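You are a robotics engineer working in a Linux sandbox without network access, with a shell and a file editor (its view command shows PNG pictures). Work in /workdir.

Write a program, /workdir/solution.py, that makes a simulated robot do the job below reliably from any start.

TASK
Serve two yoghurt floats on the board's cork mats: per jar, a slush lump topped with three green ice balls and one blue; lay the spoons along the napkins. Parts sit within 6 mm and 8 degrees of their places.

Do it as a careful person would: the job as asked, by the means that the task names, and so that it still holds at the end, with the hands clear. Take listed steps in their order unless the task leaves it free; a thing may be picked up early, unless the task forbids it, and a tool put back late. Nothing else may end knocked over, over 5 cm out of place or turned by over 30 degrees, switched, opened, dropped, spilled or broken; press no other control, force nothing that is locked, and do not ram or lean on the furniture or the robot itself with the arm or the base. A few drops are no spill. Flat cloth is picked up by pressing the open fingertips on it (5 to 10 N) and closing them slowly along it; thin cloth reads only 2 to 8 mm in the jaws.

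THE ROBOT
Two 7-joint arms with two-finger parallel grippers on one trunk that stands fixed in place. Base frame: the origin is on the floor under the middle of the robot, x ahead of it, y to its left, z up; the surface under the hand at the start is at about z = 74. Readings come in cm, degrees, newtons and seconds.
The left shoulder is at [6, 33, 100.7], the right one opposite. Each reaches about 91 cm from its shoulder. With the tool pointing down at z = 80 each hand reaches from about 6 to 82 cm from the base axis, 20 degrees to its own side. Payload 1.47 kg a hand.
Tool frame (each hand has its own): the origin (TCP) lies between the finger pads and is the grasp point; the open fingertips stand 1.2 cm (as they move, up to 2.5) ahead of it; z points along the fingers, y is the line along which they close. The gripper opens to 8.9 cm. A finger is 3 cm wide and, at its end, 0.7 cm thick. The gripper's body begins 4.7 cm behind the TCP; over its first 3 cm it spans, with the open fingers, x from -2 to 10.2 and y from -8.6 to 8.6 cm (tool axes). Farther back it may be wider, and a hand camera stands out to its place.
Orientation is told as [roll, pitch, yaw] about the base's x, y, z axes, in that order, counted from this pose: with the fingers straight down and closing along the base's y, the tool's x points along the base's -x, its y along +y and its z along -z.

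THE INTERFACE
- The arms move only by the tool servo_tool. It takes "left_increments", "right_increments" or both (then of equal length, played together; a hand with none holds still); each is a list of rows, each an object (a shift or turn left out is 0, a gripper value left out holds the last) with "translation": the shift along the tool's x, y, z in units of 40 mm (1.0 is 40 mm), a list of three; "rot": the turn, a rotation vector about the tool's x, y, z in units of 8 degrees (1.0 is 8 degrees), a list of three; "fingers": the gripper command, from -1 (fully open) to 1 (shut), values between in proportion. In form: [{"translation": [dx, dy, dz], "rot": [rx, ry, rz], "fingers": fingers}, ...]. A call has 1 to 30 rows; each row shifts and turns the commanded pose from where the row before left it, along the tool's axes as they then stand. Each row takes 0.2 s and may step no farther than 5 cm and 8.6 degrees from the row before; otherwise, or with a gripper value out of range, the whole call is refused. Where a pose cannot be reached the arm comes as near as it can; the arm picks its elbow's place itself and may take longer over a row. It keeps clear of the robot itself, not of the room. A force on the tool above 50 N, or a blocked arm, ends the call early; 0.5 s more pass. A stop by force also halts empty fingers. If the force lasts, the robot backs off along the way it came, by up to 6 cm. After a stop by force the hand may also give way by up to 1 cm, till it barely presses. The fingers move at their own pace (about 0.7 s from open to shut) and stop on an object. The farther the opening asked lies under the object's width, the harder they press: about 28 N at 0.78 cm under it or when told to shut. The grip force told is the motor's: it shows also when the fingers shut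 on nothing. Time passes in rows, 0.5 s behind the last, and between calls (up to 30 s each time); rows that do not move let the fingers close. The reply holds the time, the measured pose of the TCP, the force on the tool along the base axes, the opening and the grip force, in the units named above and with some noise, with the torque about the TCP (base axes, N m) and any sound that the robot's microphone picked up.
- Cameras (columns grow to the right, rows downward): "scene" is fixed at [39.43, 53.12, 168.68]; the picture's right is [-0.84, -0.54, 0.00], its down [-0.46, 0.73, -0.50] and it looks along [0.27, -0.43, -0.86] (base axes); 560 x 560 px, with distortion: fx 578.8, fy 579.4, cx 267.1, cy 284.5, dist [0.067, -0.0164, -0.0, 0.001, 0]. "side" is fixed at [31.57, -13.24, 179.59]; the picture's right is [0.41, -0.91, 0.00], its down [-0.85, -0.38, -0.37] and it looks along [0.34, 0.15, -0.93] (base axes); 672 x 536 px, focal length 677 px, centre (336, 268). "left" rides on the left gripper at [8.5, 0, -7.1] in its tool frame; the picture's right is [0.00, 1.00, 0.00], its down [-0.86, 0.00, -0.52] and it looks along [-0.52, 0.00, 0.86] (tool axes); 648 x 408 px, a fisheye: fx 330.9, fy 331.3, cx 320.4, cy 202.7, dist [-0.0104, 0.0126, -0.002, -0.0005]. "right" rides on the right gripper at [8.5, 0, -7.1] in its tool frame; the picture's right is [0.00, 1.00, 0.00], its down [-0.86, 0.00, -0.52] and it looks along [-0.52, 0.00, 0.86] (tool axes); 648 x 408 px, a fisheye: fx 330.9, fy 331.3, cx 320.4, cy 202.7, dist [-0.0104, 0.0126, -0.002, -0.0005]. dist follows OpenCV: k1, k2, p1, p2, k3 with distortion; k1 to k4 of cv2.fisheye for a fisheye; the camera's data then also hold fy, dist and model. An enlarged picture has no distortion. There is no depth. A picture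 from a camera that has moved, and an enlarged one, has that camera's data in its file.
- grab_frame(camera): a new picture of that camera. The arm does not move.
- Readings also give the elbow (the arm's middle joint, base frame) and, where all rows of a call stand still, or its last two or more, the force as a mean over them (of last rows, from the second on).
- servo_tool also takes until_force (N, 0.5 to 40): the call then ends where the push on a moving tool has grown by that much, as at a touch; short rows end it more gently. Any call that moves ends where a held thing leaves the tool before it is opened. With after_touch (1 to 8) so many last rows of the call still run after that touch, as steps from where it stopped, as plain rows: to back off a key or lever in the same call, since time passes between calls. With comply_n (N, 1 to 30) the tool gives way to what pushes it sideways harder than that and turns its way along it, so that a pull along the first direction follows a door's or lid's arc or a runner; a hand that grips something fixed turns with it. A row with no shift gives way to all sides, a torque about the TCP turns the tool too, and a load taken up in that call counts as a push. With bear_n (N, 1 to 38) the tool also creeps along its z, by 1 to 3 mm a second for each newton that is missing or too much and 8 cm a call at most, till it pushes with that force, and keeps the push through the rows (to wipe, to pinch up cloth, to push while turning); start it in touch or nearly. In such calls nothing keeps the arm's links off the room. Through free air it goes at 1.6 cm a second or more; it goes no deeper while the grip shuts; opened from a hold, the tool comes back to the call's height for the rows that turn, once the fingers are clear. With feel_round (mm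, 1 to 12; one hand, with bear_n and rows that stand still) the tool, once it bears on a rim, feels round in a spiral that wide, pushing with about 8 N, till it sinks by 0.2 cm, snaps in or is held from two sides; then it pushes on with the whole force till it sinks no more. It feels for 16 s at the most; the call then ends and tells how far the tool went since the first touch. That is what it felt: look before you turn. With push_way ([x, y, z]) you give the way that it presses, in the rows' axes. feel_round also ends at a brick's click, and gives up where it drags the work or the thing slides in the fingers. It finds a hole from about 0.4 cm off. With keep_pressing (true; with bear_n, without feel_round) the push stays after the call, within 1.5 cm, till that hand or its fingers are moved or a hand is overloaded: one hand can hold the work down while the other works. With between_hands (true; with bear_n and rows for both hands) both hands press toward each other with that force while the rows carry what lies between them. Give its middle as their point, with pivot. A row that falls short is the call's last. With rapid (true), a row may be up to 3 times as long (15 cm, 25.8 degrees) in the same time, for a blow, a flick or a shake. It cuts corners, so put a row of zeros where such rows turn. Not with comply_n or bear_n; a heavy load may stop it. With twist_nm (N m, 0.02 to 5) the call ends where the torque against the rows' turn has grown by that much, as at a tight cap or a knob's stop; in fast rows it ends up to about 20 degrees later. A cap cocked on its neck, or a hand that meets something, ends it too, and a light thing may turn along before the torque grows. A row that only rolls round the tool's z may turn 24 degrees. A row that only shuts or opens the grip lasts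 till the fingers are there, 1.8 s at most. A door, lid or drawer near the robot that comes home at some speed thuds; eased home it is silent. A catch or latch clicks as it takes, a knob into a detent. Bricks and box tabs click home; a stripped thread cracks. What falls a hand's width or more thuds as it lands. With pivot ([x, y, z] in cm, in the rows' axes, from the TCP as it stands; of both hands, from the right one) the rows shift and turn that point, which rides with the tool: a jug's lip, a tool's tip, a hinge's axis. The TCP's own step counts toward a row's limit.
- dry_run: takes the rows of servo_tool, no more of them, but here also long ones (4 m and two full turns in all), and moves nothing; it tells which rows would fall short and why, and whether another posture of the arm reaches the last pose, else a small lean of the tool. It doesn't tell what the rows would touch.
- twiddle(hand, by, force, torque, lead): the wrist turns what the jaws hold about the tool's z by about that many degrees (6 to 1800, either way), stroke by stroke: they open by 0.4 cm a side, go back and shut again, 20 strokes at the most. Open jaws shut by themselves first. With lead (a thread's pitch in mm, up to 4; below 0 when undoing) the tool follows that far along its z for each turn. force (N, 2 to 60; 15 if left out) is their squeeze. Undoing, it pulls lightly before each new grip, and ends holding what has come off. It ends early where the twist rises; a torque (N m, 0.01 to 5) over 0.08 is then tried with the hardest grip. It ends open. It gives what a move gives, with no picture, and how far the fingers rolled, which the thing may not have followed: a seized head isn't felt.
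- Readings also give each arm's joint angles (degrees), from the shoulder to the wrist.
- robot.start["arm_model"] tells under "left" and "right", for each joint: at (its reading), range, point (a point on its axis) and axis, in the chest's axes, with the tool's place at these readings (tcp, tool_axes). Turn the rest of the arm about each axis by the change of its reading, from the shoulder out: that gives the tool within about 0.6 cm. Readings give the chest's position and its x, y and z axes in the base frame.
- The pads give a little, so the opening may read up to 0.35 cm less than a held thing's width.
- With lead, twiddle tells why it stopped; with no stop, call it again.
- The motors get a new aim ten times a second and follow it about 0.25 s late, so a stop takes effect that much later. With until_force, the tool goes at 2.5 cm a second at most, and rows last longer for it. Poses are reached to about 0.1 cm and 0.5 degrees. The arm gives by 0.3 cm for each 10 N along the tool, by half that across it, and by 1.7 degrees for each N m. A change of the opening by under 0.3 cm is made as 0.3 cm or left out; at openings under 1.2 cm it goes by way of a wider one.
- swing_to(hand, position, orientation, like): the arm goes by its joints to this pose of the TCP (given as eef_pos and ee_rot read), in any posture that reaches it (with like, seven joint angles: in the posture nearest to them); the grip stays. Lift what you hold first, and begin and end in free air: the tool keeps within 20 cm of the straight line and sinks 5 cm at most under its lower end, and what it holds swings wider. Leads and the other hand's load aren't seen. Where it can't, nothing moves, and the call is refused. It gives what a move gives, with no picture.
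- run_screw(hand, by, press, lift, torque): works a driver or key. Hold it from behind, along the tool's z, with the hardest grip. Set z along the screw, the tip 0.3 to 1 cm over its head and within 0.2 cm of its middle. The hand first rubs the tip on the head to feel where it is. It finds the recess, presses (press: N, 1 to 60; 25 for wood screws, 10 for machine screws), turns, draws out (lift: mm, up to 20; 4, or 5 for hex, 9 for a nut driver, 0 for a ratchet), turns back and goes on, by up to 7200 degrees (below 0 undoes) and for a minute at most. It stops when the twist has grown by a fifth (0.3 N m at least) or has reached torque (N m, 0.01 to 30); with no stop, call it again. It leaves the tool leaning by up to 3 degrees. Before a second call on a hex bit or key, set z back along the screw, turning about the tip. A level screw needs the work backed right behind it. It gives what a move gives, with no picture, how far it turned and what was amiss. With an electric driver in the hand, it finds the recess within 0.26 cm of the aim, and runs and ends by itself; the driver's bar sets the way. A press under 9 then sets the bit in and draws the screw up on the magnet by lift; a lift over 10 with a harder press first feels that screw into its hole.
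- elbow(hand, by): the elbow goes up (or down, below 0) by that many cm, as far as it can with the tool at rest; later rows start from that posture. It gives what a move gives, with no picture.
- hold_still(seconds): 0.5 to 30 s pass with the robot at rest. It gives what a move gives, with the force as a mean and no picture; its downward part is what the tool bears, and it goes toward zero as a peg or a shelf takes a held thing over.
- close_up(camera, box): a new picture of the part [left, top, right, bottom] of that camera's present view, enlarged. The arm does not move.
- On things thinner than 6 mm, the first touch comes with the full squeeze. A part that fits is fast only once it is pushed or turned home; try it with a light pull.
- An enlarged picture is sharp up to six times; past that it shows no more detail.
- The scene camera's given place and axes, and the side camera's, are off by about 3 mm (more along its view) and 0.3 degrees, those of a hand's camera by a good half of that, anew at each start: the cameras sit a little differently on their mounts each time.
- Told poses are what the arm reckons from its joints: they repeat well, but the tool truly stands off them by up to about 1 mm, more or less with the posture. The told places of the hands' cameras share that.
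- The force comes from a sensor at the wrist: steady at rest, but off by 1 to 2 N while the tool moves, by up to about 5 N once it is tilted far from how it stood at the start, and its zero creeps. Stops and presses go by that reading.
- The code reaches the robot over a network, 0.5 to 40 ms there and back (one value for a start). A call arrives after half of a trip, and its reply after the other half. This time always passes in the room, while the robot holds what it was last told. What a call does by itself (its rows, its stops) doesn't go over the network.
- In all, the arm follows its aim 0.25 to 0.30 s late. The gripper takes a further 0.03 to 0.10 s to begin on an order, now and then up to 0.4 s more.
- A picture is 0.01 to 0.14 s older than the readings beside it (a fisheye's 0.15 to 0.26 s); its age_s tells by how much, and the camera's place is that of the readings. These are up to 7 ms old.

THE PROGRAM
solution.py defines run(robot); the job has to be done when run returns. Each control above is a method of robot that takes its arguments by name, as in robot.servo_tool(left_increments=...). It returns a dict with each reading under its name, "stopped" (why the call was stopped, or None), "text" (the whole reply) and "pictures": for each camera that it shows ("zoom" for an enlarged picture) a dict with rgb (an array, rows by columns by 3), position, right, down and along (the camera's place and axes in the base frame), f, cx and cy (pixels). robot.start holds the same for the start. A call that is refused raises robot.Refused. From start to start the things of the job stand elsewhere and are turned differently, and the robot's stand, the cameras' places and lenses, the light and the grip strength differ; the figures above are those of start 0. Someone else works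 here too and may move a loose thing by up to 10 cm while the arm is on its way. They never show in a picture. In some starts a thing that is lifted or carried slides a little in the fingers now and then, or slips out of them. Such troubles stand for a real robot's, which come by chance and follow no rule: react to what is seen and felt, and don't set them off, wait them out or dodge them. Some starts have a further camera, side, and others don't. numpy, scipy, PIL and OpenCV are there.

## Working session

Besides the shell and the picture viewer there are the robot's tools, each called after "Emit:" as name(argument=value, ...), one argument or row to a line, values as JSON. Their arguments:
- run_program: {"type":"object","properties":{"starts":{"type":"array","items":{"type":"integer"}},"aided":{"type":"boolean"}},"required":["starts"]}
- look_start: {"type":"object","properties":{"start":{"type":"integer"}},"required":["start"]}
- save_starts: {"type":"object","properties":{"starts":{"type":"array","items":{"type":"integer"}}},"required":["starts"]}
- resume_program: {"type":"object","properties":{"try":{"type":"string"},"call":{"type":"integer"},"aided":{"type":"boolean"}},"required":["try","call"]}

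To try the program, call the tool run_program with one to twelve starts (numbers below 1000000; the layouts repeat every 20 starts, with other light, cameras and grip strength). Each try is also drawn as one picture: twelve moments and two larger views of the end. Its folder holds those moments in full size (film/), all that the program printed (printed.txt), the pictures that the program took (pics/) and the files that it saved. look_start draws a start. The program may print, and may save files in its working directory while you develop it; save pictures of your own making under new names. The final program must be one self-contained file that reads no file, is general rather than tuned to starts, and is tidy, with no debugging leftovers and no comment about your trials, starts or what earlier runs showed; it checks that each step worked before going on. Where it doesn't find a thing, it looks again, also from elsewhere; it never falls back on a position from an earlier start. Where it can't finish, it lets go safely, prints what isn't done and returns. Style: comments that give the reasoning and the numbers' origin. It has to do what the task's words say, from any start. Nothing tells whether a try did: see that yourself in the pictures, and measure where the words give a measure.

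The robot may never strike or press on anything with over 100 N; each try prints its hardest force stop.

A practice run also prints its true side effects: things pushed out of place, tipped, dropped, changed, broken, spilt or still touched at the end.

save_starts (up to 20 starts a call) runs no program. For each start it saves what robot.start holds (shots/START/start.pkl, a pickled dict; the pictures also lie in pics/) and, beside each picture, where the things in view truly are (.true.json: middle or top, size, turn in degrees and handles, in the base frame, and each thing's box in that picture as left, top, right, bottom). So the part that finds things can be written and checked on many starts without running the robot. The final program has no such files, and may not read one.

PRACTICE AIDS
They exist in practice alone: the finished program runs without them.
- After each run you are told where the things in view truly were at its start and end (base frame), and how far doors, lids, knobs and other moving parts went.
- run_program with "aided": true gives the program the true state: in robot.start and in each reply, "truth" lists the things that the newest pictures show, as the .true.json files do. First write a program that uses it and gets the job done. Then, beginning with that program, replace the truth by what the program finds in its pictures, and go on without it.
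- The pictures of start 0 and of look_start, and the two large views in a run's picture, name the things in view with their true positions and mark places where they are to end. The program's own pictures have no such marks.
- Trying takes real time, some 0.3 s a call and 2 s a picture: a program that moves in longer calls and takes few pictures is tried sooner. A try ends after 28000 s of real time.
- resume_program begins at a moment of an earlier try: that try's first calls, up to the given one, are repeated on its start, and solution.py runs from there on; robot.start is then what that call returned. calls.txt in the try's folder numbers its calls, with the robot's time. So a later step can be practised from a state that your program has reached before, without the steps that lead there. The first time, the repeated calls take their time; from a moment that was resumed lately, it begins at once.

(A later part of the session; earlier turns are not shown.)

```bash
cd /workdir && cat src/f_job.py
```

```text
# ---------------------------------------------------------------------------------------------
# The job.

# Places of the left camera (x, y, heading, tilt) that between them show the working area; the
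# right one takes their mirror images, in an order that keeps the two hands apart.
SURVEY = ((44.0, 38.0, 0.0, 18.0), (69.0, 38.0, 0.0, 26.0), (70.0, 12.0, -10.0, 26.0),
          (45.0, 12.0, -10.0, 18.0))
SURVEY_ORDER = ((0, 0), (1, 1), (2, 1), (1, 2), (0, 3), (3, 0))
SURVEY_HEIGHT = 111.0
ABOVE = {"jar": 19.0, "spoon": 24.0}      # a camera this far above them has its fingers clear


@dataclass(eq=False)
class Slot:
    """One place of the finished dish, as an offset from the board or from a jar's slot."""
    name: str
    kind: str
    offset: tuple
    jar: "Slot" = None
    waiting: tuple = None     # a ball's offset until its jar is full
    thing: Thing = None

    def goal(self, board, waiting=False):
        jar = self.jar and self.jar.thing
        base = board if jar is None else np.r_[jar.place[:3], board[3]]
        return Goal(np.r_[to_room(base, self.waiting if waiting else self.offset), board[3]], jar)

    def suits(self, thing, board, within):
        """Whether a thing lies that near this place, and a spoon turned by as little."""
        goal = self.goal(board).place
        turned = abs(wrap(thing.place[3] - goal[3])) * (self.kind == "spoon")
        off = max(apart(thing.place, goal), (turned + thing.tilt) / 13.0)
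        return thing.kind == self.kind and off < within


def recipe():
    """The slots in the card's order."""
    jars = [Slot(f"jar {n}", "jar", (u, 0.0, HALF["jar"] - MAT_DEPTH)) for n, u in enumerate(MATS, 1)]
    lumps = [Slot(f"lump in {jar.name}", "lump", (0.0, 0.0, LUMP_IN_JAR), jar) for jar in jars]
    on_lump = [0.0, 0.0, LUMP_IN_JAR + HALF["lump"] + HALF["green"]]
    balls = [Slot(f"{kind} ball in {jar.name}", kind, TOPPING_RADIUS * unit(angle) + on_lump, jar,
                  AT_WALL * unit(waiting) + on_lump)
             for jar in jars for kind, angle, waiting in TOPPING]
    spoons = [Slot(f"spoon {n}", "spoon", ((box[0] + box[1]) / 2, 0.1, HALF["spoon"]))
              for n, box in enumerate(NAPKINS, 1)]
    return jars + lumps + balls + spoons


@dataclass
class Load:
    """A thing in the fingers."""
    arm: Arm
    thing: Thing
    hold: Hold
    middle: np.ndarray        # its middle in the tool frame

    def place(self):
        pose = self.arm.aim
        return np.r_[pose[:3] + tool_axes(pose) @ self.middle, pose[3] - self.hold.heading]

    def points(self):
        return to_room(self.place(), skin(self.thing.kind))


class Job:
    def __init__(self, robot):
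        self.robot, self.link = robot, Link(robot)
        self.arms = [Arm(self.link, hand) for hand in HANDS]
        self.room, self.slots = Room(), recipe()
        self.tuning = {}          # for each arm, its camera's shift and colour cast
        self.load = None
        self.strokes = 60         # strokes left to mend with; a lump or a ball takes up to three

    def note(self, *what):
        pass

    # Looking.

    def photo(self, arm):
        arm.settle()
        picture = self.robot.grab_frame(camera=arm.hand)["pictures"][arm.hand]
        return View(picture, arm.aim, arm.gap)

    def look(self, arm):
        return self.photo(arm).calibrate(*self.tuning[arm])

    def sweep(self):
        """Views of the whole table; the first sweep also calibrates the cameras."""
        photos = {arm: {} for arm in self.arms}
        for arm in self.arms:
            if arm.askew():
                self.park(arm)
        for pair in SURVEY_ORDER:
            ways = {}
            for arm, k in zip(self.arms, pair):
                x, y, heading, tilt = SURVEY[k]
                side = SIDE[arm.hand]
                pose = pose_with([x, side * y, SURVEY_HEIGHT], CAMERA, side * heading, tilt)
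                ways[arm] = arm.steps([pose], 4.0)
            if self.link.play(ways):
                raise Trouble("an arm was stopped while looking the table over")
            for arm, k in zip(self.arms, pair):
                if k not in photos[arm]:
                    photos[arm][k] = self.photo(arm)
        views = []
        for arm in self.arms:
            own = list(photos[arm].values())
            if arm not in self.tuning:
                shift = fit(own, finger_outline, [0.0] * 3, [0.5] * 3, [0.3] * 3).place
                self.tuning[arm] = shift, table_cast(own)
            views += [view.calibrate(*self.tuning[arm]) for view in own]
        return views

    def hide_jars(self, view):
        for thing in self.room.things:
            if thing.kind == "jar" and thing.served:
                view.hide(to_room(thing.place, skin("jar")))

    def survey(self):
        """Note anew where everything lies that is not served yet."""
        room, views = self.room, self.sweep()
        bare, room.area = bare_table(views)
        room.card = find_card(views, room.area)
        if room.card is not None:
            room.area &= over_box(room.card, (0.0, 99.0, -CARD_HALF, CARD_HALF), level(TABLE)) > 1.0
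        for view in views:
            hide_card(view, room.card)
            self.hide_jars(view)
        yaws = np.arange(0.0, 360.0, 6.0) if room.board is None else (
            room.board[3] + np.arange(-48.0, 49.0, 6.0))
        board = find_board(views, room.area, yaws)
        if board is None:
            raise Trouble("the board is not in view")
        room.board = board
        known = {kind: [thing.place for thing in room.loose(kind)] for kind in KINDS}
        room.things = [thing for thing in room.things if thing.served]
        for kind in KINDS:
            count = sum(slot.kind == kind for slot in self.missing())
            if count:
                places = [place for place in find(views, kind, room.area, known=known[kind])
                          if all(apart(place, thing.place) > 1.5 for thing in room.things if thing.served)]
                room.things += [Thing(kind, place) for place in places[:count]]
        room.map_clutter(views, bare)
        for thing in room.things:
            if not thing.served:
                thing.place = room.resting(thing.kind, thing.place)
                for slot in self.missing():
                    if slot.jar is None and slot.suits(thing, board, 0.7):
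                        slot.thing, thing.served = thing, True

    def overlook(self, arm, point, height, heading=None):
        """A view straight down on a point, from at least that far above it."""
        heading = arm.aim[3] if heading is None else heading
        options = np.array(list(itertools.product(np.arange(-180.0, 181.0, 15.0),
                                                  (16.0, 24.0, 32.0, 40.0), (0.0, 2.0, 4.0))))
        poses = np.array([pose_with(point + [0.0, 0.0, height + higher], CAMERA, heading + turn, tilt)
                          for turn, tilt, higher in options])
        gap = None if self.load else OPEN
        scores = rate(self.room, arm, poses, *self.bulk(arm, gap))
        scores -= np.abs(options - [0.0, 16.0, 0.0]) @ [0.02, 0.02, 0.1]
        if not np.isfinite(scores.max()):
            raise Trouble("no view from above can be reached")
        self.travel(arm, poses[scores.argmax()], gap)
        return self.look(arm)

    def holding(self, look):
        """Whether the load is in the fingers.  Round ice and slush the jaws read the same as when
        they are empty, so there only a look can tell."""
        arm, kind = self.load.arm, self.load.thing.kind
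        low, high = JAWS[kind].holding
        if look and JAWS[kind].asked and slide_of(self.look(arm), kind, self.load.middle) is None:
            return False
        return low < arm.gap < high

    # Moving.

    def bulk(self, arm, gap=None):
        """The hand with its load as tool-frame points, and the things that are part of it."""
        cloud = np.vstack(gripper(arm.gap if gap is None else gap))
        if self.load is None:
            return cloud, ()
        held = (self.load.points() - arm.aim[:3]) @ tool_axes(arm.aim)
        return np.vstack([cloud, held]), (self.load.thing,)

    def go(self, arm, *way, step=4.0, gap=None):
        """Move through free air, and make sure of having arrived with the load."""
        stopped = arm.move(*way, step=step, gap=gap)
        if self.load and not self.holding(look=stopped):
            raise Trouble(f"the {self.load.thing.kind} slipped out of the fingers")
        if stopped or np.linalg.norm(arm.measured()[:3] - way[-1][:3]) > 1.5:
            raise Trouble(f"the {arm.hand} arm did not arrive: {stopped}")

    def go_round(self, arm, pose, gap=None):
        """Go to a pose by a way that keeps clear of everything."""
        # Tilted further at mid range, the tool lines up with the forearm and the wrist flips.
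        upright = apart(arm.aim, pose) > 12.0 and not (self.load and self.load.thing.kind == "jar")
        tilts = (24.0, 90.0) if upright else (90.0,)
        heights, step = (TRAVEL, TRAVEL + 5.0), 4.0
        if self.load:
            # Low and slowly: what slips out from under 4 cm stays upright, and a ball that is
            # lost at 10 cm/s rolls less than 5 cm.
            hanging = arm.aim[2] - self.load.points()[:, 2].min()
            heights, step = hanging + BOARD_TOP + np.array([0.9, 2.3, 4.3, 10.3, 14.0]), 2.0
        cloud, skip = self.bulk(arm, gap)
        first, *way = route(self.room, arm, pose, cloud, heights, tilts, skip)
        if first[2] > arm.aim[2] + 0.1:
            self.go(arm, first, step=step / 2)
        self.go(arm, *way, step=step, gap=gap)

    def travel(self, arm, pose, gap=None):
        """The same, with a second try in the arm's best posture.  A swing would spill a jar."""
        try:
            self.go_round(arm, pose, gap)
        except OutOfReach:
            if self.load and self.load.thing.kind == "jar":
                raise
            arm.rise(arm.home[2])
            arm.swing_home()
            self.go_round(arm, pose, gap)

    def park(self, arm):
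        """Stand aside, high and on the arm's own side."""
        if np.abs(arm.aim - arm.home).max() > 2.0:
            self.travel(arm, arm.home, OPEN)
        if arm.askew():
            arm.swing_home()

    def make_ready(self, arm):
        """Leave the table to this arm, in a posture from which it reaches all of its range."""
        for other in self.arms:
            if other is not arm or arm.askew():
                self.park(other)

    def nearest_arm(self, place):
        return min(self.arms, key=lambda arm: apart(arm.shoulder, place))

    # Taking and putting.

    def take(self, plan):
        arm, thing, kind = plan.arm, plan.thing, plan.thing.kind
        jaws = JAWS[kind]

        def grasp():
            return pose_for(arm, kind, plan.hold, Goal(thing.place))

        def sighted(views):
            found = refit(views, kind, thing.place)
            if found is None:
                raise Trouble(f"the {kind} is not where it was")
            return self.room.resting(kind, found.place)

        if kind == "jar":         # only from straight above does its rim show evenly all round
            far = self.overlook(arm, thing.place[:3], ABOVE["jar"], grasp()[3])
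        else:
            self.travel(arm, raised(grasp()), OPEN)
            far = self.look(arm)
        thing.place = sighted([far])
        # A second look, with the fingertips just above it, is as late as a look can be.
        above = {"jar": 7.0, "spoon": 5.0}.get(kind, 3.5)
        self.travel(arm, shifted(grasp(), [0.0, 0.0, above]), max(jaws.wide, 5.0))
        near = self.look(arm)
        place = sighted([near])
        if apart(place, thing.place) > 0.5:
            thing.place = place
        elif kind != "jar":
            thing.place = sighted([far, near])
        pose = grasp()
        self.go(arm, shifted(pose, [0.0, 0.0, above - 0.7]), gap=jaws.wide)
        if arm.feel(pose, 4.0, 0.3):
            if arm.aim[2] > pose[2] + 0.45:
                raise Trouble(f"the fingers met something on the way down to the {kind}")
            arm.move(shifted(arm.aim, [0.0, 0.0, 0.3]))
        arm.grip(jaws.asked)
        arm.settle()
        middle = (thing.place[:3] - arm.aim[:3]) @ tool_axes(arm.aim)
        self.load = Load(arm, thing, plan.hold, middle * [1.0, 0.0, 1.0])     # the jaws centre it
        if not self.holding(look=False):
            raise Trouble(f"the fingers missed the {kind}")

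    def put_pose(self, goal):
        """The best pose for the load at the goal."""
        load = self.load
        kind, family = load.thing.kind, load.hold.family
        choices = [hold for hold in holds(kind) if hold.family == family]
        best = ranked(self.room, load.arm, load.thing, goal, choices, load.middle)
        if not best:
            raise Trouble(f"the {kind} can't be brought to its place")
        return pose_for(load.arm, kind, best[family][1], goal, load.middle)

    def release(self):
        arm, thing = self.load.arm, self.load.thing
        thing.place, self.load = self.load.place(), None
        arm.grip(JAWS[thing.kind].loose)
        self.go(arm, shifted(arm.aim, [0.0, 0.0, 6.5 if thing.kind == "jar" else 3.0]), step=1.5)

    def set_down(self, pose):
        """Lower the load till it stands, and let it go."""
        arm, kind = self.load.arm, self.load.thing.kind
        near = shifted(pose, [0.0, 0.0, 0.9])
        met = arm.feel(near, 4.0, 0.4)
        if not met:
            arm.trim(near)
            met = arm.feel(shifted(pose, [0.0, 0.0, -0.6]), 2.0, 0.1)
        self.note("down", met, arm.aim - pose)
        if met and arm.aim[2] > pose[2] + 1.5:
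            raise Trouble(f"the {kind} met something on the way down")
        self.release()

    def put_on_table(self, goal):
        pose = self.put_pose(goal)
        self.travel(self.load.arm, shifted(pose, [0.0, 0.0, 2.0]))
        self.set_down(pose)

    def put_on_board(self, slot):
        arm = self.load.arm
        pose = self.put_pose(slot.goal(self.room.board))
        self.travel(arm, shifted(pose, [0.0, 0.0, 2.0]))
        view = self.look(arm)
        view.hide(self.load.points())
        self.sight_board(view)
        self.set_down(pose)

    def put_in_jar(self, slot):
        load, room, jar = self.load, self.room, slot.jar.thing
        arm = load.arm
        view = self.overlook(arm, jar.place[:3], ABOVE["jar"], self.put_pose(slot.goal(room.board))[3])
        slide = slide_of(view, slot.kind, load.middle)
        self.note("inhand", load.middle, slide, slide_of.last.agree)
        if slide is None:
            raise Trouble(f"the {slot.kind} is not in the fingers")
        if abs(slide) > 0.3:      # less than that is within the measure's scatter
            load.middle[2] += slide
        view.hide(load.points())
        self.sight_jar(view, jar)
        goal = slot.goal(room.board)
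        if slot.kind in BALLS:
            goal = drop_point(goal, self.balls_in(slot.jar))
        pose = self.put_pose(goal)
        above = shifted(pose, [0.0, 0.0, 2.5 if slot.kind == "lump" else 0.8])
        self.go(arm, raised(above, min(arm.aim[2], TRAVEL)), above, step=2.0)
        if arm.feel(pose, 3.0, 0.2):
            self.note("touch", arm.aim - pose)
            pose[2] = arm.aim[2] + 0.1
        arm.trim(pose)
        self.note("aim", load.place()[:3] - jar.place[:3], goal.place[:2] - jar.place[:2], [round(apart(o.thing.place, load.place()), 2) for o in self.within(slot.jar)[1:] if o.thing])
        self.release()

    # Checking and mending.

    def within(self, jar_slot):
        """The slots of a jar, the lump's first."""
        return [slot for slot in self.slots if slot.jar is jar_slot]

    def balls_in(self, jar_slot):
        return [slot.thing for slot in self.within(jar_slot)[1:] if slot.thing]

    def sight_board(self, view):
        """The board's place as a near view shows it, which is twice as exact as the survey's."""
        self.hide_jars(view)
        board = fit_board([view], self.room.board, 0.6)
        self.note("board", board.place - self.room.board, board.agree, board.cover)
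        if board.cover < 0.2:     # a jar in the hand can hide nearly all of it
            return self.room.board
        if board.agree < 0.5 or apart(board.place, self.room.board) > 0.9:
            raise Trouble("the board is not where it was")
        return board.place

    def sight_jar(self, view, jar):
        rim = fit([view], outline_of("jar"), jar.place, (1.0, 1.0, 0.0, 0.0), (2.0, 2.0, 0.02, 0.04))
        self.note("rim", (rim.place - jar.place)[:2], rim.agree, rim.cover)
        if rim.agree < 0.6:
            raise Trouble("a jar is not where it was")
        jar.place[:2] = rim.place[:2]

    def check_on_board(self, arm, slot, within):
        """Look at a served jar or spoon.  If it is not that near its place, it is loose again."""
        room, thing = self.room, slot.thing
        view = self.overlook(arm, slot.goal(room.board).place[:3], ABOVE[slot.kind])
        found = refit([view], slot.kind, slot.goal(room.board).place, 1.0)
        if found is None:
            slot.thing, thing.served = None, False
            raise Trouble(f"the {slot.kind} is not where it was put")
        thing.place = room.resting(slot.kind, found.place)
        room.board = self.sight_board(view)       # in one picture, the camera's errors cancel
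        self.note("check", slot.name, thing.place - slot.goal(room.board).place)
        if not slot.suits(thing, room.board, within):
            slot.thing, thing.served = None, False

    def look_into(self, arm, jar_slot, heading):
        """The balls in a jar, by kind; while there are none, its lump."""
        jar = jar_slot.thing
        view = self.overlook(arm, jar.place[:3], ABOVE["jar"], heading)
        self.sight_jar(view, jar)
        mouth = np.hypot(MAP_X - jar.place[0], MAP_Y - jar.place[1]) < MOUTH - 0.5
        floor = jar.place[2] + LUMP_IN_JAR + HALF["lump"]
        seen = {kind: [Thing(kind, np.r_[place[:2], floor + HALF[kind], 0.0], True)
                       for place in find([view], kind, mouth, floor)] for kind in BALLS}
        if not any(seen.values()):
            seen["lump"] = find_sunk_lump(view, jar.place, self.within(jar_slot)[0].thing)
        return seen

    def take_stock(self, arm, jar_slot):
        """See what lies in a jar, and match it to the jar's slots."""
        room, jar, within = self.room, jar_slot.thing, self.within(jar_slot)
        known = [slot.kind for slot in within if slot.thing]
        for turn in (0.0, 90.0):      # if something seems to be gone, another side may show it
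            seen = self.look_into(arm, jar_slot, arm.aim[3] + turn * np.sign(arm.bearing(jar.place) - arm.aim[3]))
            if all(len(things) >= known.count(kind) for kind, things in seen.items()):
                break
        # Balls can't pass one another, so they are matched in their order from the blue one on.
        blue_goal = within[-1].goal(room.board).place
        blue = seen["blue"][0].place if seen["blue"] else blue_goal

        def after(first, place):
            return (direction(jar.place, place) - direction(jar.place, first)) % 360.0

        for kind, things in seen.items():
            slots = [slot for slot in within if slot.kind == kind]
            misfit = [[(after(blue, thing.place) - after(blue_goal, slot.goal(room.board).place)) ** 2
                       for thing in things] for slot in slots]
            for slot in slots:
                slot.thing = None
            for i, j in zip(*optimize.linear_sum_assignment(misfit)):
                slots[i].thing = things[j]
        self.note("stock", *[(slot.thing.place - jar.place)[:2] for slot in within if slot.thing], "off", *[round(apart(slot.thing.place, slot.goal(room.board).place), 2) for slot in within if slot.thing], [(slot.thing.place[3], slot.thing.tilt) for slot in within[:1] if slot.thing and slot.thing.tilt])

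    def stroke(self, arm, kind, first, last):
        """Rest the shut fingertips lightly on what lies under the first pose, and draw them on."""
        self.travel(arm, raised(first), 0.0)
        self.go(arm, shifted(first, [0.0, 0.0, 4.0 if kind == "lump" else 2.5]), step=2.0)
        near = shifted(first, [0.0, 0.0, 0.5])
        met = arm.feel(near, 2.5, 0.2)
        if not met:
            arm.trim(near)
            met = arm.feel(shifted(first, [0.0, 0.0, -0.6]), 1.5, 0.07)
        f0 = np.array(arm.read("contact_force")); z0 = arm.aim[2] - first[2]
        if met:
            # The stop leaves the fingers barely touching; each 0.1 cm deeper adds some 1.5 N.
            arm.move(shifted(arm.aim, [0.0, 0.0, -0.15 if kind == "lump" else -0.07]))
            f1 = np.array(arm.read("contact_force"))
            arm.feel(arm.aim + last - first, 5.0, 0.1)
            self.note("stroke", first[3:], (last - first)[:3], z0, f0[2], f1[2], np.array(arm.read("contact_force")))
        else:
            self.note("no stroke", met, z0, f0)
        arm.rise(TRAVEL)

    def next_stroke(self, arm, jar_slot):
        """The stroke that does a jar most good, or None.  Till the last ball is in, the others
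        belong against the glass, to leave room for those that are still to fall."""
        (lump, *tops), balls = self.within(jar_slot), self.balls_in(jar_slot)
        waiting = 0 < len(balls) < len(tops)
        targets = {slot.thing: slot.goal(self.room.board, waiting).place
                   for slot in (tops if balls else [lump]) if slot.thing}
        close = 0.2 if waiting else 0.3 if balls else 0.25
        jar = jar_slot.thing
        if lump.thing and lump.thing.tilt:
            poses = plan_righting(arm, jar, lump.thing)
            self.note("topple", poses)
            return poses and ("lump", *poses)
        if any(apart(thing.place, target) > close for thing, target in targets.items()):
            for thing, by in useful_shifts(jar_slot.thing, targets):
                poses = plan_stroke(arm, jar_slot.thing, thing, set(balls) - {thing}, by)
                if poses is not None:
                    return thing.kind, *poses
            self.note("stuck")
        return None

    def tend(self, arm, jar_slot):
        """Look into a jar and shift what lies amiss, stroke by stroke."""
        if apart(arm.shoulder, jar_slot.thing.place) > 73.0:      # it would have to lean much
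            arm = self.nearest_arm(jar_slot.thing.place)
        self.make_ready(arm)
        self.take_stock(arm, jar_slot)
        for _ in range(min(self.strokes, 20)):
            stroke = self.next_stroke(arm, jar_slot)
            if stroke is None:
                break
            self.strokes -= 1
            self.stroke(arm, *stroke)
            self.take_stock(arm, jar_slot)

    def review(self):
        """Look at all that is served: it may have been moved, or something has fallen in."""
        for slot in self.slots:
            if slot.thing and slot.jar is None:
                arm = self.nearest_arm(slot.thing.place)
                self.make_ready(arm)
                self.check_on_board(arm, slot, 0.5)
                if slot.kind == "jar" and slot.thing:
                    self.tend(arm, slot)

    # The steps.

    def serve(self, slot):
        """One attempt at a slot, or at the first leg of it."""
        room = self.room
        things, goal = room.loose(slot.kind), slot.goal(room.board)
        if not things:
            raise Trouble(f"no {slot.kind} is in view")
        if slot.jar and any(other.thing and other.thing.tilt for other in self.within(slot.jar)):
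            raise Trouble(f"the lump in {slot.jar.name} does not lie flat")
        in_the_way = [thing for thing in things if apart(thing.place, goal.place) < 4.0]
        plan = plan_move(room, self.arms, in_the_way or things, goal)
        if plan is None:
            raise Trouble(f"no {slot.kind} can be reached")
        self.note("plan", slot.name, plan.arm.hand, plan.thing.place, plan.hold.family, plan.hold.heading, plan.hold.tilt, plan.score)
        self.make_ready(plan.arm)
        if plan.goal is goal and slot.jar is None:        # the hand's own errors then cancel
            room.board = self.sight_board(self.overlook(plan.arm, goal.place[:3], ABOVE[slot.kind]))
        self.take(plan)
        if plan.goal is not goal:
            self.put_on_table(plan.goal)
        elif slot.jar is None:
            self.put_on_board(slot)
            slot.thing, plan.thing.served = plan.thing, True
            self.check_on_board(plan.arm, slot, 0.35)
        else:
            self.put_in_jar(slot)
            slot.thing = plan.thing
            room.things.remove(plan.thing)
            lacking = len(self.missing())
            self.tend(plan.arm, slot.jar)
            if len(self.missing()) > lacking:
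                raise Trouble(f"the {slot.kind} did not land in the jar")

    def clear_hands(self):
        """Put a load back where it came from, or else straight down, and raise the open hands."""
        if self.load and self.holding(look=True):
            try:
                self.put_on_table(Goal(self.load.thing.place))
            except Trouble:
                if self.load:
                    arm = self.load.arm
                    arm.feel(shifted(arm.aim, [0.0, 0.0, TABLE - arm.aim[2]]), 3.0, 0.3)
                    self.release()
        self.load = None
        for arm in self.arms:
            arm.sync()
            if 0.3 < arm.gap and arm.aim[2] < TRAVEL - 1.0:
                arm.grip(min(arm.gap + 1.0, OPEN))
            arm.rise(TRAVEL + 5.0)
            arm.grip(OPEN)

    def missing(self):
        return [slot for slot in self.slots if slot.thing is None]

    def run(self):
        attempts = 36             # 14 things, some of them handled twice
        for _ in range(8):
            try:
                self.clear_hands()
                self.survey()
                self.review()
                while self.missing() and attempts:
                    attempts -= 1
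                    self.serve(self.missing()[0])
                self.review()
                if not (self.missing() and attempts):
                    break
            except (Trouble, self.robot.Refused) as trouble:
                print(f"Looking again: {trouble}.")
        with contextlib.suppress(Trouble, self.robot.Refused):
            self.clear_hands()
            for arm in self.arms:
                self.park(arm)
        names = [slot.name for slot in self.slots
                 if not (slot.thing and slot.suits(slot.thing, self.room.board, 0.55))]
        print("Not done: " + ", ".join(names) if names else "Both floats are served.")


def run(robot):
    Job(robot).run()
```

```bash
cd /workdir && cat src/e_plan.py
```

```text
# ---------------------------------------------------------------------------------------------
# What stands on the table, and the choice of hand, hold and way.

ABOVE_RIM = 0.2               # the fingers don't fit into a jar with a load: they stop this high
BETWEEN_FORKS = -2.8          # v of the one place where a spoon on its rest can be taken
LOW_TOP, REST_TOP = TABLE + 0.9, TABLE + 2.5


@dataclass
class Jaws:
    """Openings for one kind of thing.  Ice and slush dent when they are squeezed by more than
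    about 0.2 cm, however little force the motor tells, so they are held by opening, not by force."""
    wide: float               # on the way down to it
    asked: float              # to hold it
    holding: tuple            # what the opening reads with it in the grip
    loose: float              # to let it go


JAWS = {"jar": Jaws(OPEN, 0.0, (7.1, 8.3), OPEN), "lump": Jaws(6.6, 4.52, (4.6, 5.2), 6.6),
        "green": Jaws(4.0, 2.25, (2.0, 2.6), 3.0), "spoon": Jaws(2.6, 0.0, (0.5, 1.4), 2.2)}
JAWS["blue"] = JAWS["green"]


@dataclass
class Goal:
    place: np.ndarray
    jar: Thing = None         # the jar that the thing goes into, if any


@dataclass
class Hold:
    """How the hand stands to a thing."""
    middle: np.ndarray        # the thing's middle in the tool frame
    heading: float            # for a spoon, counted from the spoon's yaw
    tilt: float
    roll: float
    cost: float
    family: tuple             # a thing taken by one hold can be put down by any of its family


def holds(kind):
    """The holds for a kind of thing.  Tilting adds reach, about 4 cm for each 10 degrees."""
    end = tip(np.mean(JAWS[kind].holding))
    found = []

    def add(on_thing, in_tool, headings, tilt, roll, cost, family):
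        axes = tool_axes([0.0, 0.0, 0.0, headings[0], tilt, roll])
        middle = np.array(in_tool) - np.array(on_thing) @ axes
        found.extend(Hold(middle, heading, tilt, roll, cost, family) for heading in headings)

    for tilt in np.arange(-24.0, 49.0, 8.0) if kind == "spoon" else np.arange(0.0, 41.0, 8.0):
        sin, cos = np.sin(np.radians(tilt)), np.cos(np.radians(tilt))
        cost = (tilt / 24.0) ** 2
        if kind == "jar":
            # As near the belly as the rim allows: there is room for 5.55 cm behind the tips.
            below_rim = min(5.1, (5.55 - 3.33 * sin) / cos)
            add((0, 0, HALF[kind] - below_rim), (0, 0, end), HEADINGS, tilt, 0.0, 2 * cost, tilt)
        elif kind == "lump":
            # By its upper half, so that it hangs well into the jar's mouth before it is let go.
            add((0, 0, 0.5 * PAD * sin - 0.1), (0, 0, end), HEADINGS, tilt, 0.0, 2 * cost, tilt)
        elif kind in BALLS:
            # The pads' lowest corners go 0.95 below its middle, or less if it lies in a hollow.
            for low, extra in ((0.95, 0.0), (0.55, 1.5)):
                depth = min(0.8, (low - PAD * (1.0 - sin) * sin) / cos)
                if depth > 0.3:
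                    add((0, 0, 0), (-PAD * sin, 0, end - depth), HEADINGS, tilt, 0.0,
                        cost + extra, None)
        else:
            # By the handle, the pads' lowest corners 0.2 above its underside.  Beside a jar the
            # gripper is too wide, so it has to stand or lean toward one end of the spoon.
            for v, heading, roll in itertools.product((BETWEEN_FORKS, -5.4, -0.2), (90.0, 270.0),
                                                      (0.0, -10.0, 10.0)):
                add((0, v, PAD * abs(sin) - 0.3 + 0.01 * abs(roll)), (0, 0, end), [heading], tilt,
                    roll, 0.5 * cost + 0.15 * abs(roll) + 0.3 * abs(v - BETWEEN_FORKS),
                    (v, heading, tilt, roll))
    return found


class Room:
    """What is known to stand on the table."""

    def __init__(self):
        self.things, self.board, self.card = [], None, None
        self.area = None          # the map's cells in which things can lie
        self.clutter = {}         # the distance from other things, by their height

    def loose(self, kind):
        return [thing for thing in self.things if thing.kind == kind and not thing.served]

    def map_clutter(self, views, bare):
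        """Whatever is neither bare table nor known is the dish or the mould, both 0.9 high, or
        the spoons' wooden rest, whose forks are 2.5 high."""
        taken = ~bare & self.area & (over_box(self.board, BOARD, level(TABLE)) > 1.5)
        wood = taken & (top_view(views, "red", TABLE) > 0.25)
        for thing in self.things:
            # Seen from the side, a thing also hides some of the table beside it.
            distance = thing.beside(level(TABLE)) - {"jar": 3.5, "lump": 1.5}.get(thing.kind, 1.0)
            if thing.kind == "jar":
                wood &= distance > 0.0
            if thing.kind == "jar" or taken[(distance > 0.0) & (distance < 0.8)].mean() < 0.5:
                taken &= distance > 0.0
        self.clutter = {}
        for top, region in ((LOW_TOP, ndimage.binary_closing(taken, iterations=4)),
                            (REST_TOP, wood)):
            region = ndimage.binary_opening(region, np.ones((6, 6)))
            if region.any():
                self.clutter[top] = CELL * (ndimage.distance_transform_edt(~region) - 1.0)

    def resting(self, kind, place):
        """The place with the height that a thing has when it lies there."""
        def within(top, point):
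            return top in self.clutter and self.clutter[top][cells(point)] < 0.0

        point = to_room(place, [0.0, BETWEEN_FORKS if kind == "spoon" else 0.0, 0.0])
        if over_box(self.board, BOARD, point) < 0.0:
            on_mat = min(apart(to_own(self.board, point), (u, 0.0)) for u in MATS) < (
                2.3 if kind in BALLS else 0.8 if kind == "jar" else 0.0)
            floor = BOARD_TOP - MAT_DEPTH * on_mat
        elif kind == "spoon" and within(REST_TOP, point):
            floor = TABLE + 1.6
        else:                                     # the dish's floor and the mould's hollows
            floor = TABLE + 0.45 * (kind != "jar" and within(LOW_TOP, point))
        return np.r_[place[:2], floor + HALF[kind], place[3]]

    def on_rest(self, kind, place):
        return (kind == "spoon" and place[2] > TABLE + 1.3
                and over_box(self.board, BOARD, place[:3]) > 0.0)

    def clearance(self, points, skip=()):
        """The distance of each point from all but the things (or clutter heights) to skip.
        Heights are known better than outlines, so room above a flat thing counts five times."""
        def over(top):
            return 5.0 * (points[..., 2] - top)

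        room = over(-np.inf if TABLE in skip else TABLE)
        if self.board is not None:
            room = np.minimum(room, corner(over_box(self.board, BOARD, points), over(BOARD_TOP)))
        for top, distance in self.clutter.items():
            if top not in skip:
                room = np.minimum(room, corner(distance[cells(points)], over(top)))
        if self.card is not None:
            u, v, z = np.moveaxis(to_own(self.card, points), -1, 0)
            lean = np.radians(CARD_LEAN)
            before = corner(z * np.sin(lean) - u * np.cos(lean), np.abs(v) - CARD_HALF)
            room = np.minimum(room, corner(before, z - CARD_HEIGHT))
        low, high = points.reshape(-1, 3).min(0) - 12.0, points.reshape(-1, 3).max(0) + 12.0
        for thing in self.things:
            if thing in skip or (thing.place[:3] < low).any() or (thing.place[:3] > high).any():
                continue
            above = points[..., 2] - thing.place[2] - HALF[thing.kind]
            room = np.minimum(room, corner(thing.beside(points), 2.0 * above))
        return room

    def room_at(self, poses, cloud, skip=()):
        """The least clearance of a cloud of tool-frame points at each pose."""
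        return self.clearance(carried(poses, cloud), skip).min(1)


def pose_for(arm, kind, hold, goal, middle=None):
    """The pose in which the hand takes or lets go a thing at the goal."""
    heading = hold.heading + (goal.place[3] if kind == "spoon" else 0.0)
    bearing = arm.bearing(goal.place)
    pose = pose_with(goal.place[:3], hold.middle if middle is None else middle,
                     bearing + wrap(heading - bearing), hold.tilt, hold.roll)
    if goal.jar is not None:
        corner_of_pad = tool_axes(pose) @ [-PAD, 0.0, tip(JAWS[kind].asked)]
        pose[2] = goal.jar.place[2] + HALF["jar"] + ABOVE_RIM - corner_of_pad[2]
    return pose


def rate(room, arm, poses, cloud, skip=()):
    """How well each pose suits the arm: 0 at best, -inf if it is out of reach or has no room.
    All obstacles stand on the table, so the way straight down to a free pose is free."""
    slack = np.minimum(arm.slack(poses), arm.slack([raised(pose) for pose in poses]))
    clear = np.zeros(len(poses))
    if (slack > 0.0).any():
        clear[slack > 0.0] = room.room_at(poses[slack > 0.0], cloud, skip)
    twist = np.abs(poses[:, 3] - arm.bearing(poses))
    score = -(2.0 * np.maximum(1.5 - clear, 0.0) ** 2 + 0.5 * np.maximum(2.0 - slack, 0.0)
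              + (twist / 150.0) ** 2)
    return np.where(clear > 0.15, score, -np.inf)


def ranked(room, arm, thing, goal, choices, middle=None):
    """The best (score, hold) of each family for the thing at the goal."""
    jaws = JAWS[thing.kind]
    skip = [thing] + [other for other in room.things if goal.jar and other.served]
    if room.on_rest(thing.kind, goal.place):
        choices = [hold for hold in choices if hold.family[0] == BETWEEN_FORKS]
        skip.append(REST_TOP)
    poses = np.array([pose_for(arm, thing.kind, hold, goal, middle) for hold in choices])
    cloud = np.vstack(gripper(jaws.wide) + gripper(np.mean(jaws.holding))[0:8:4])
    scores = rate(room, arm, poses, cloud, skip)
    best = {}
    for score, hold in zip(scores - [hold.cost for hold in choices], choices):
        if score > best.get(hold.family, (-np.inf,))[0]:
            best[hold.family] = score, hold
    return best


@dataclass
class Plan:
    score: float
    arm: Arm
    thing: Thing
    hold: Hold
    goal: Goal


def plan_move(room, arms, things, goal):
    """The best way to bring one of the things to the goal.  If no hand can do it well in one go,
    the plan ends at a free spot of the table from which it can be taken anew."""
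    kind = things[0].kind
    choices = holds(kind)

    def options(thing, at):
        return [ranked(room, arm, thing, at, choices) for arm in arms]

    def join(thing, first, last, at):
        plans = [Plan(score + put[family][0], arm, thing, hold, at)
                 for arm, take, put in zip(arms, first, last)
                 for family, (score, hold) in take.items() if family in put]
        return max(plans, key=lambda plan: plan.score, default=Plan(-np.inf, None, thing, None, at))

    takes = {thing: options(thing, Goal(thing.place)) for thing in things}
    puts = options(things[0], goal)
    best = max((join(thing, takes[thing], puts, goal) for thing in things),
               key=lambda plan: plan.score)
    detour = 8.0              # what a second handling costs, in the units of the scores
    if best.score < -detour:
        thing = max(things, key=lambda thing: max(
            [score for take in takes[thing] for score, _ in take.values()], default=-np.inf))
        for spot in itertools.islice(free_spots(room, thing, goal), 60 if kind == "spoon" else 8):
            there = options(thing, spot)
            first = join(thing, takes[thing], there, spot)
            first.score += join(thing, there, puts, goal).score - detour
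            best = max(best, first, key=lambda plan: plan.score)
    return best if np.isfinite(best.score) else None


def free_spots(room, thing, goal):
    """Bare spots where both hands reach, on which the thing can be set down for a moment."""
    points = np.array(list(itertools.product(np.arange(32.0, 70.0, 3.0), np.arange(-24.0, 25.0, 3.0),
                                             [TABLE])))
    spare = room.clearance(points, (TABLE, thing)) - RADIUS[thing.kind]
    spare[~room.area[cells(points)]] = 0.0
    merit = np.minimum(spare, 3.5) - 0.05 * np.hypot(points[:, 0] - 45.0, 2.0 * points[:, 1])
    for k in np.argsort(-merit):
        if spare[k] > 1.0:
            for yaw in np.arange(0.0, 360.0, 30.0) if thing.kind == "spoon" else [0.0]:
                yield Goal(np.r_[points[k, :2], TABLE + HALF[thing.kind], yaw])


def shifts_within(most, step):
    """A grid of level shifts of at most that length."""
    line = np.arange(-most, most + step / 2, step)
    grid = np.array(list(itertools.product(line, line, [0.0])))
    return grid[np.linalg.norm(grid, axis=1) <= most]


def distances(points, place):
    return np.linalg.norm(points[..., :2] - place[:2], axis=-1)


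def drop_point(goal, balls):
    """The goal moved by a little, so that a ball falling there passes the rim and the other
    balls by as much as it can: a graze would send it across the jar."""
    points, radius = goal.place[:3] + shifts_within(0.6, 0.02), RADIUS["green"]
    spare = [MOUTH - 0.1 - radius - distances(points, goal.jar.place)]
    spare += [distances(points, ball.place) - 2.0 * radius for ball in balls]
    best = np.argmax(np.min(spare, 0).clip(max=0.3) - 0.1 * distances(points, goal.place))
    return Goal(np.r_[points[best], goal.place[3]], goal.jar)


def useful_shifts(jar, targets):
    """Shifts that bring the things in a jar nearer to their targets, as (thing, shift), the best
    first.  Balls go round the axis, all the same way, as far as the glass and the others allow."""
    axis, found = jar.place, []
    turns = [direction(axis, thing.place) - direction(axis, target)
             for thing, target in targets.items()]
    common = direction(np.zeros(2), unit(np.array(turns)).sum(0))
    for (thing, target), most in itertools.product(targets.items(), (0.8, 0.5, 0.3)):
        shifts = shifts_within(most, 0.05)
        points, radius = thing.place[:3] + shifts, apart(target, axis)
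        turn = common + wrap(direction(axis, points) - direction(axis, target) - common)
        error = (distances(points, axis) - radius) ** 2 + (radius * np.radians(turn)) ** 2
        length = np.linalg.norm(shifts, axis=1)
        free = (length > 0.12) & (distances(points, axis) < max(AT_WALL, apart(thing.place, axis)) + 0.03)
        for other, part in itertools.product(targets.keys() - {thing}, (0.5, 1.0)):
            touching = min(2.0 * RADIUS[thing.kind], apart(thing.place, other.place))
            free &= distances(thing.place[:3] + part * shifts, other.place) > touching - 0.01
        gain = (error[length.argmin()] - error) * free
        if gain.max() > 0.03:
            found.append((gain.max(), thing, shifts[gain.argmax()]))
    return [(thing, shift) for _, thing, shift in sorted(found, key=lambda item: -item[0])]


def touches(rolls):
    """The ways in which the shut fingertips can rest on a thing, as columns: heading from the
    bearing, tilt, roll, the touching point's x and y in the tool frame, and how far beside the
    thing's top that is.  Leaning fingers touch with their lowest edge; on a ball also with
    their end face, and then the last number is NaN."""
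    found = []
    for turn, tilt, roll in itertools.product(np.arange(-135.0, 136.0, 15.0), np.arange(-16.0, 33.0, 8.0),
                                              np.arange(-24.0, 25.0, 8.0)):
        xs, ys = (-1.2, -0.6, 0.0, 0.6, 1.2), (-0.3, 0.0, 0.3)
        found += itertools.product([turn], [tilt], [roll], [-PAD * np.sign(tilt)] if tilt else xs,
                                   [0.7 * np.sign(roll)] if roll else ys, [0.0] if rolls else (0.0, 0.5, 1.0))
        if rolls and 0.0 < np.hypot(tilt, roll) < 26.0:
            found += itertools.product([turn], [tilt], [roll], xs, ys, [np.nan])
    return np.array(found).T


def plan_stroke(arm, jar, thing, others, by):
    """First and last pose of a stroke that shifts a thing within a jar, with the shut fingertips
    resting on it; None if the fingers don't fit.  A lump is dragged along, while a ball rolls
    and so goes half as far as the fingers."""
    rolls = thing.kind in BALLS
    turn, tilt, roll, x, y, back = touches(rolls)
    heading, flat, back = arm.bearing(jar.place) + turn, np.isnan(back), np.nan_to_num(back)
    normal = np.where(flat[:, None], -tool_axes(pose_with(0.0, UP, heading, tilt, roll))[..., 2], UP)
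    rolled = rolls * (normal[:, 2:] * by - np.outer(normal @ by, UP))
    touch = thing.place[:3] + HALF[thing.kind] * normal - rolled / 2 - back[:, None] * unit(heading)
    first = pose_with(touch, np.c_[x, y, np.full_like(x, tip(0.0))], heading, tilt, roll)
    last = first + np.c_[by + rolled, np.zeros_like(rolled)]
    sideways = np.abs(unit(heading + 90.0) @ by)
    cost = (0.2 * np.abs(x) + (1.0 + flat) * (tilt ** 2 + 2.0 * roll ** 2) / 400.0
            + np.abs(heading - arm.aim[3]) / 180.0
            + back * (0.3 + sideways)             # a drag beside its middle would turn the lump
            + rolls * 2.0 * np.maximum(np.abs(y) + sideways / 2 - 0.4, 0.0))
    slack = np.minimum(arm.slack(first), arm.slack(shifted(last, 5.0 * UP)))
    cost += 0.5 * np.maximum(1.5 - slack, 0.0)
    order = np.flatnonzero((slack > 0.0) & (back * thing.tilt == 0.0))      # a crest is narrow
    order = order[cost[order].argsort()]
    cloud = np.vstack([gripper(0.0)[k] for k in (0, 1, 2, 4, 5, 6)])
    for part in np.array_split(order, 6):         # the cheapest first: this takes long
        points = np.hstack([carried(first[part], cloud), carried(last[part], cloud)])
        inside = points[..., 2] < jar.place[2] + HALF["jar"] + 0.5
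        spare = MOUTH - (distances(points, jar.place) * inside).max(1)
        for ball in others:
            gap = np.linalg.norm(points - ball.place[:3], axis=2).min(1) - RADIUS[ball.kind]
            spare = np.minimum(spare, 2.0 * gap)
        if (spare > 0.15).any():
            best = part[np.argmax(5.0 * np.minimum(spare, 0.45) - cost[part] - 99.0 * (spare <= 0.15))]
            return first[best], last[best]
    return None


def plan_righting(arm, jar, lump):
    """The same for a lump that does not lie flat.  Its crest is drawn toward its underside as far
    as the fingers can go, and downward once it leans: the glass then levers its foot out."""
    leaning = lump.tilt < 90.0
    way = unit(direction(jar.place, lump.place) if leaning else lump.place[3] + 180.0)
    crest = (lump.place[:3] + RADIUS["lump"] * UP
             + way * np.interp(lump.tilt, (45.0, 68.0, 90.0), (0.8, 0.15, -0.4)))
    under_crest = Thing("lump", crest - HALF["lump"] * UP, tilt=lump.tilt)
    tries = (plan_stroke(arm, jar, under_crest, (), length * (way - 0.3 * leaning * UP))
             for length in np.arange(2.8, 0.3, -0.3))
    return next(filter(None, tries), None)


def route(room, arm, goal, cloud, heights, tilts, skip=()):
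    """Waypoints to a pose: up, across and down, as low and as straight as there is room for, and
    on the way tilted by no more than the first of the tilts that the arm's reach allows."""
    start = arm.aim
    across = unit(direction(start, goal) + 90.0)
    ends = itertools.product(*[sorted({max(height, pose[2]) for height in heights})
                               for pose in (start, goal)])
    ways = sorted(itertools.product(tilts, ends, (0.0, -8.0, 8.0, -15.0, 15.0, -24.0, 24.0),
                                    (0.5, 0.25, 0.75)),
                  key=lambda way: (way[0], 0.7 * way[1][0] + 0.3 * way[1][1] + 0.12 * abs(way[2])))
    best = -np.inf, None
    for tilt, (leaving, arriving), aside, part in ways:
        first, last = raised(start, leaving), raised(goal, arriving)
        straight = first + part * (last - first)
        middle = np.minimum(shifted(straight, aside * across), [999.0, 999.0, leaving, 999.0, tilt, 999.0])
        bent = np.abs(middle - straight).max() > 1.0
        poses = np.vstack([np.linspace(a, b, 3 + int(np.abs(b - a).max() / 2.0))
                           for a, b in ((first, middle), (middle, last))])
        room_left = room.room_at(poses, cloud, skip)
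        # Where the way begins or ends in a tight place, it need not be roomier than that.
        margin = min(room_left.min() - min(1.5, room_left[0], room_left[-1]) + 0.2,
                     arm.slack(poses).min() + 0.8)
        if margin > best[0]:
            best = margin, [first, middle, last, goal] if bent else [first, last, goal]
        if margin > 0.0:
            break
    return best[1]
```

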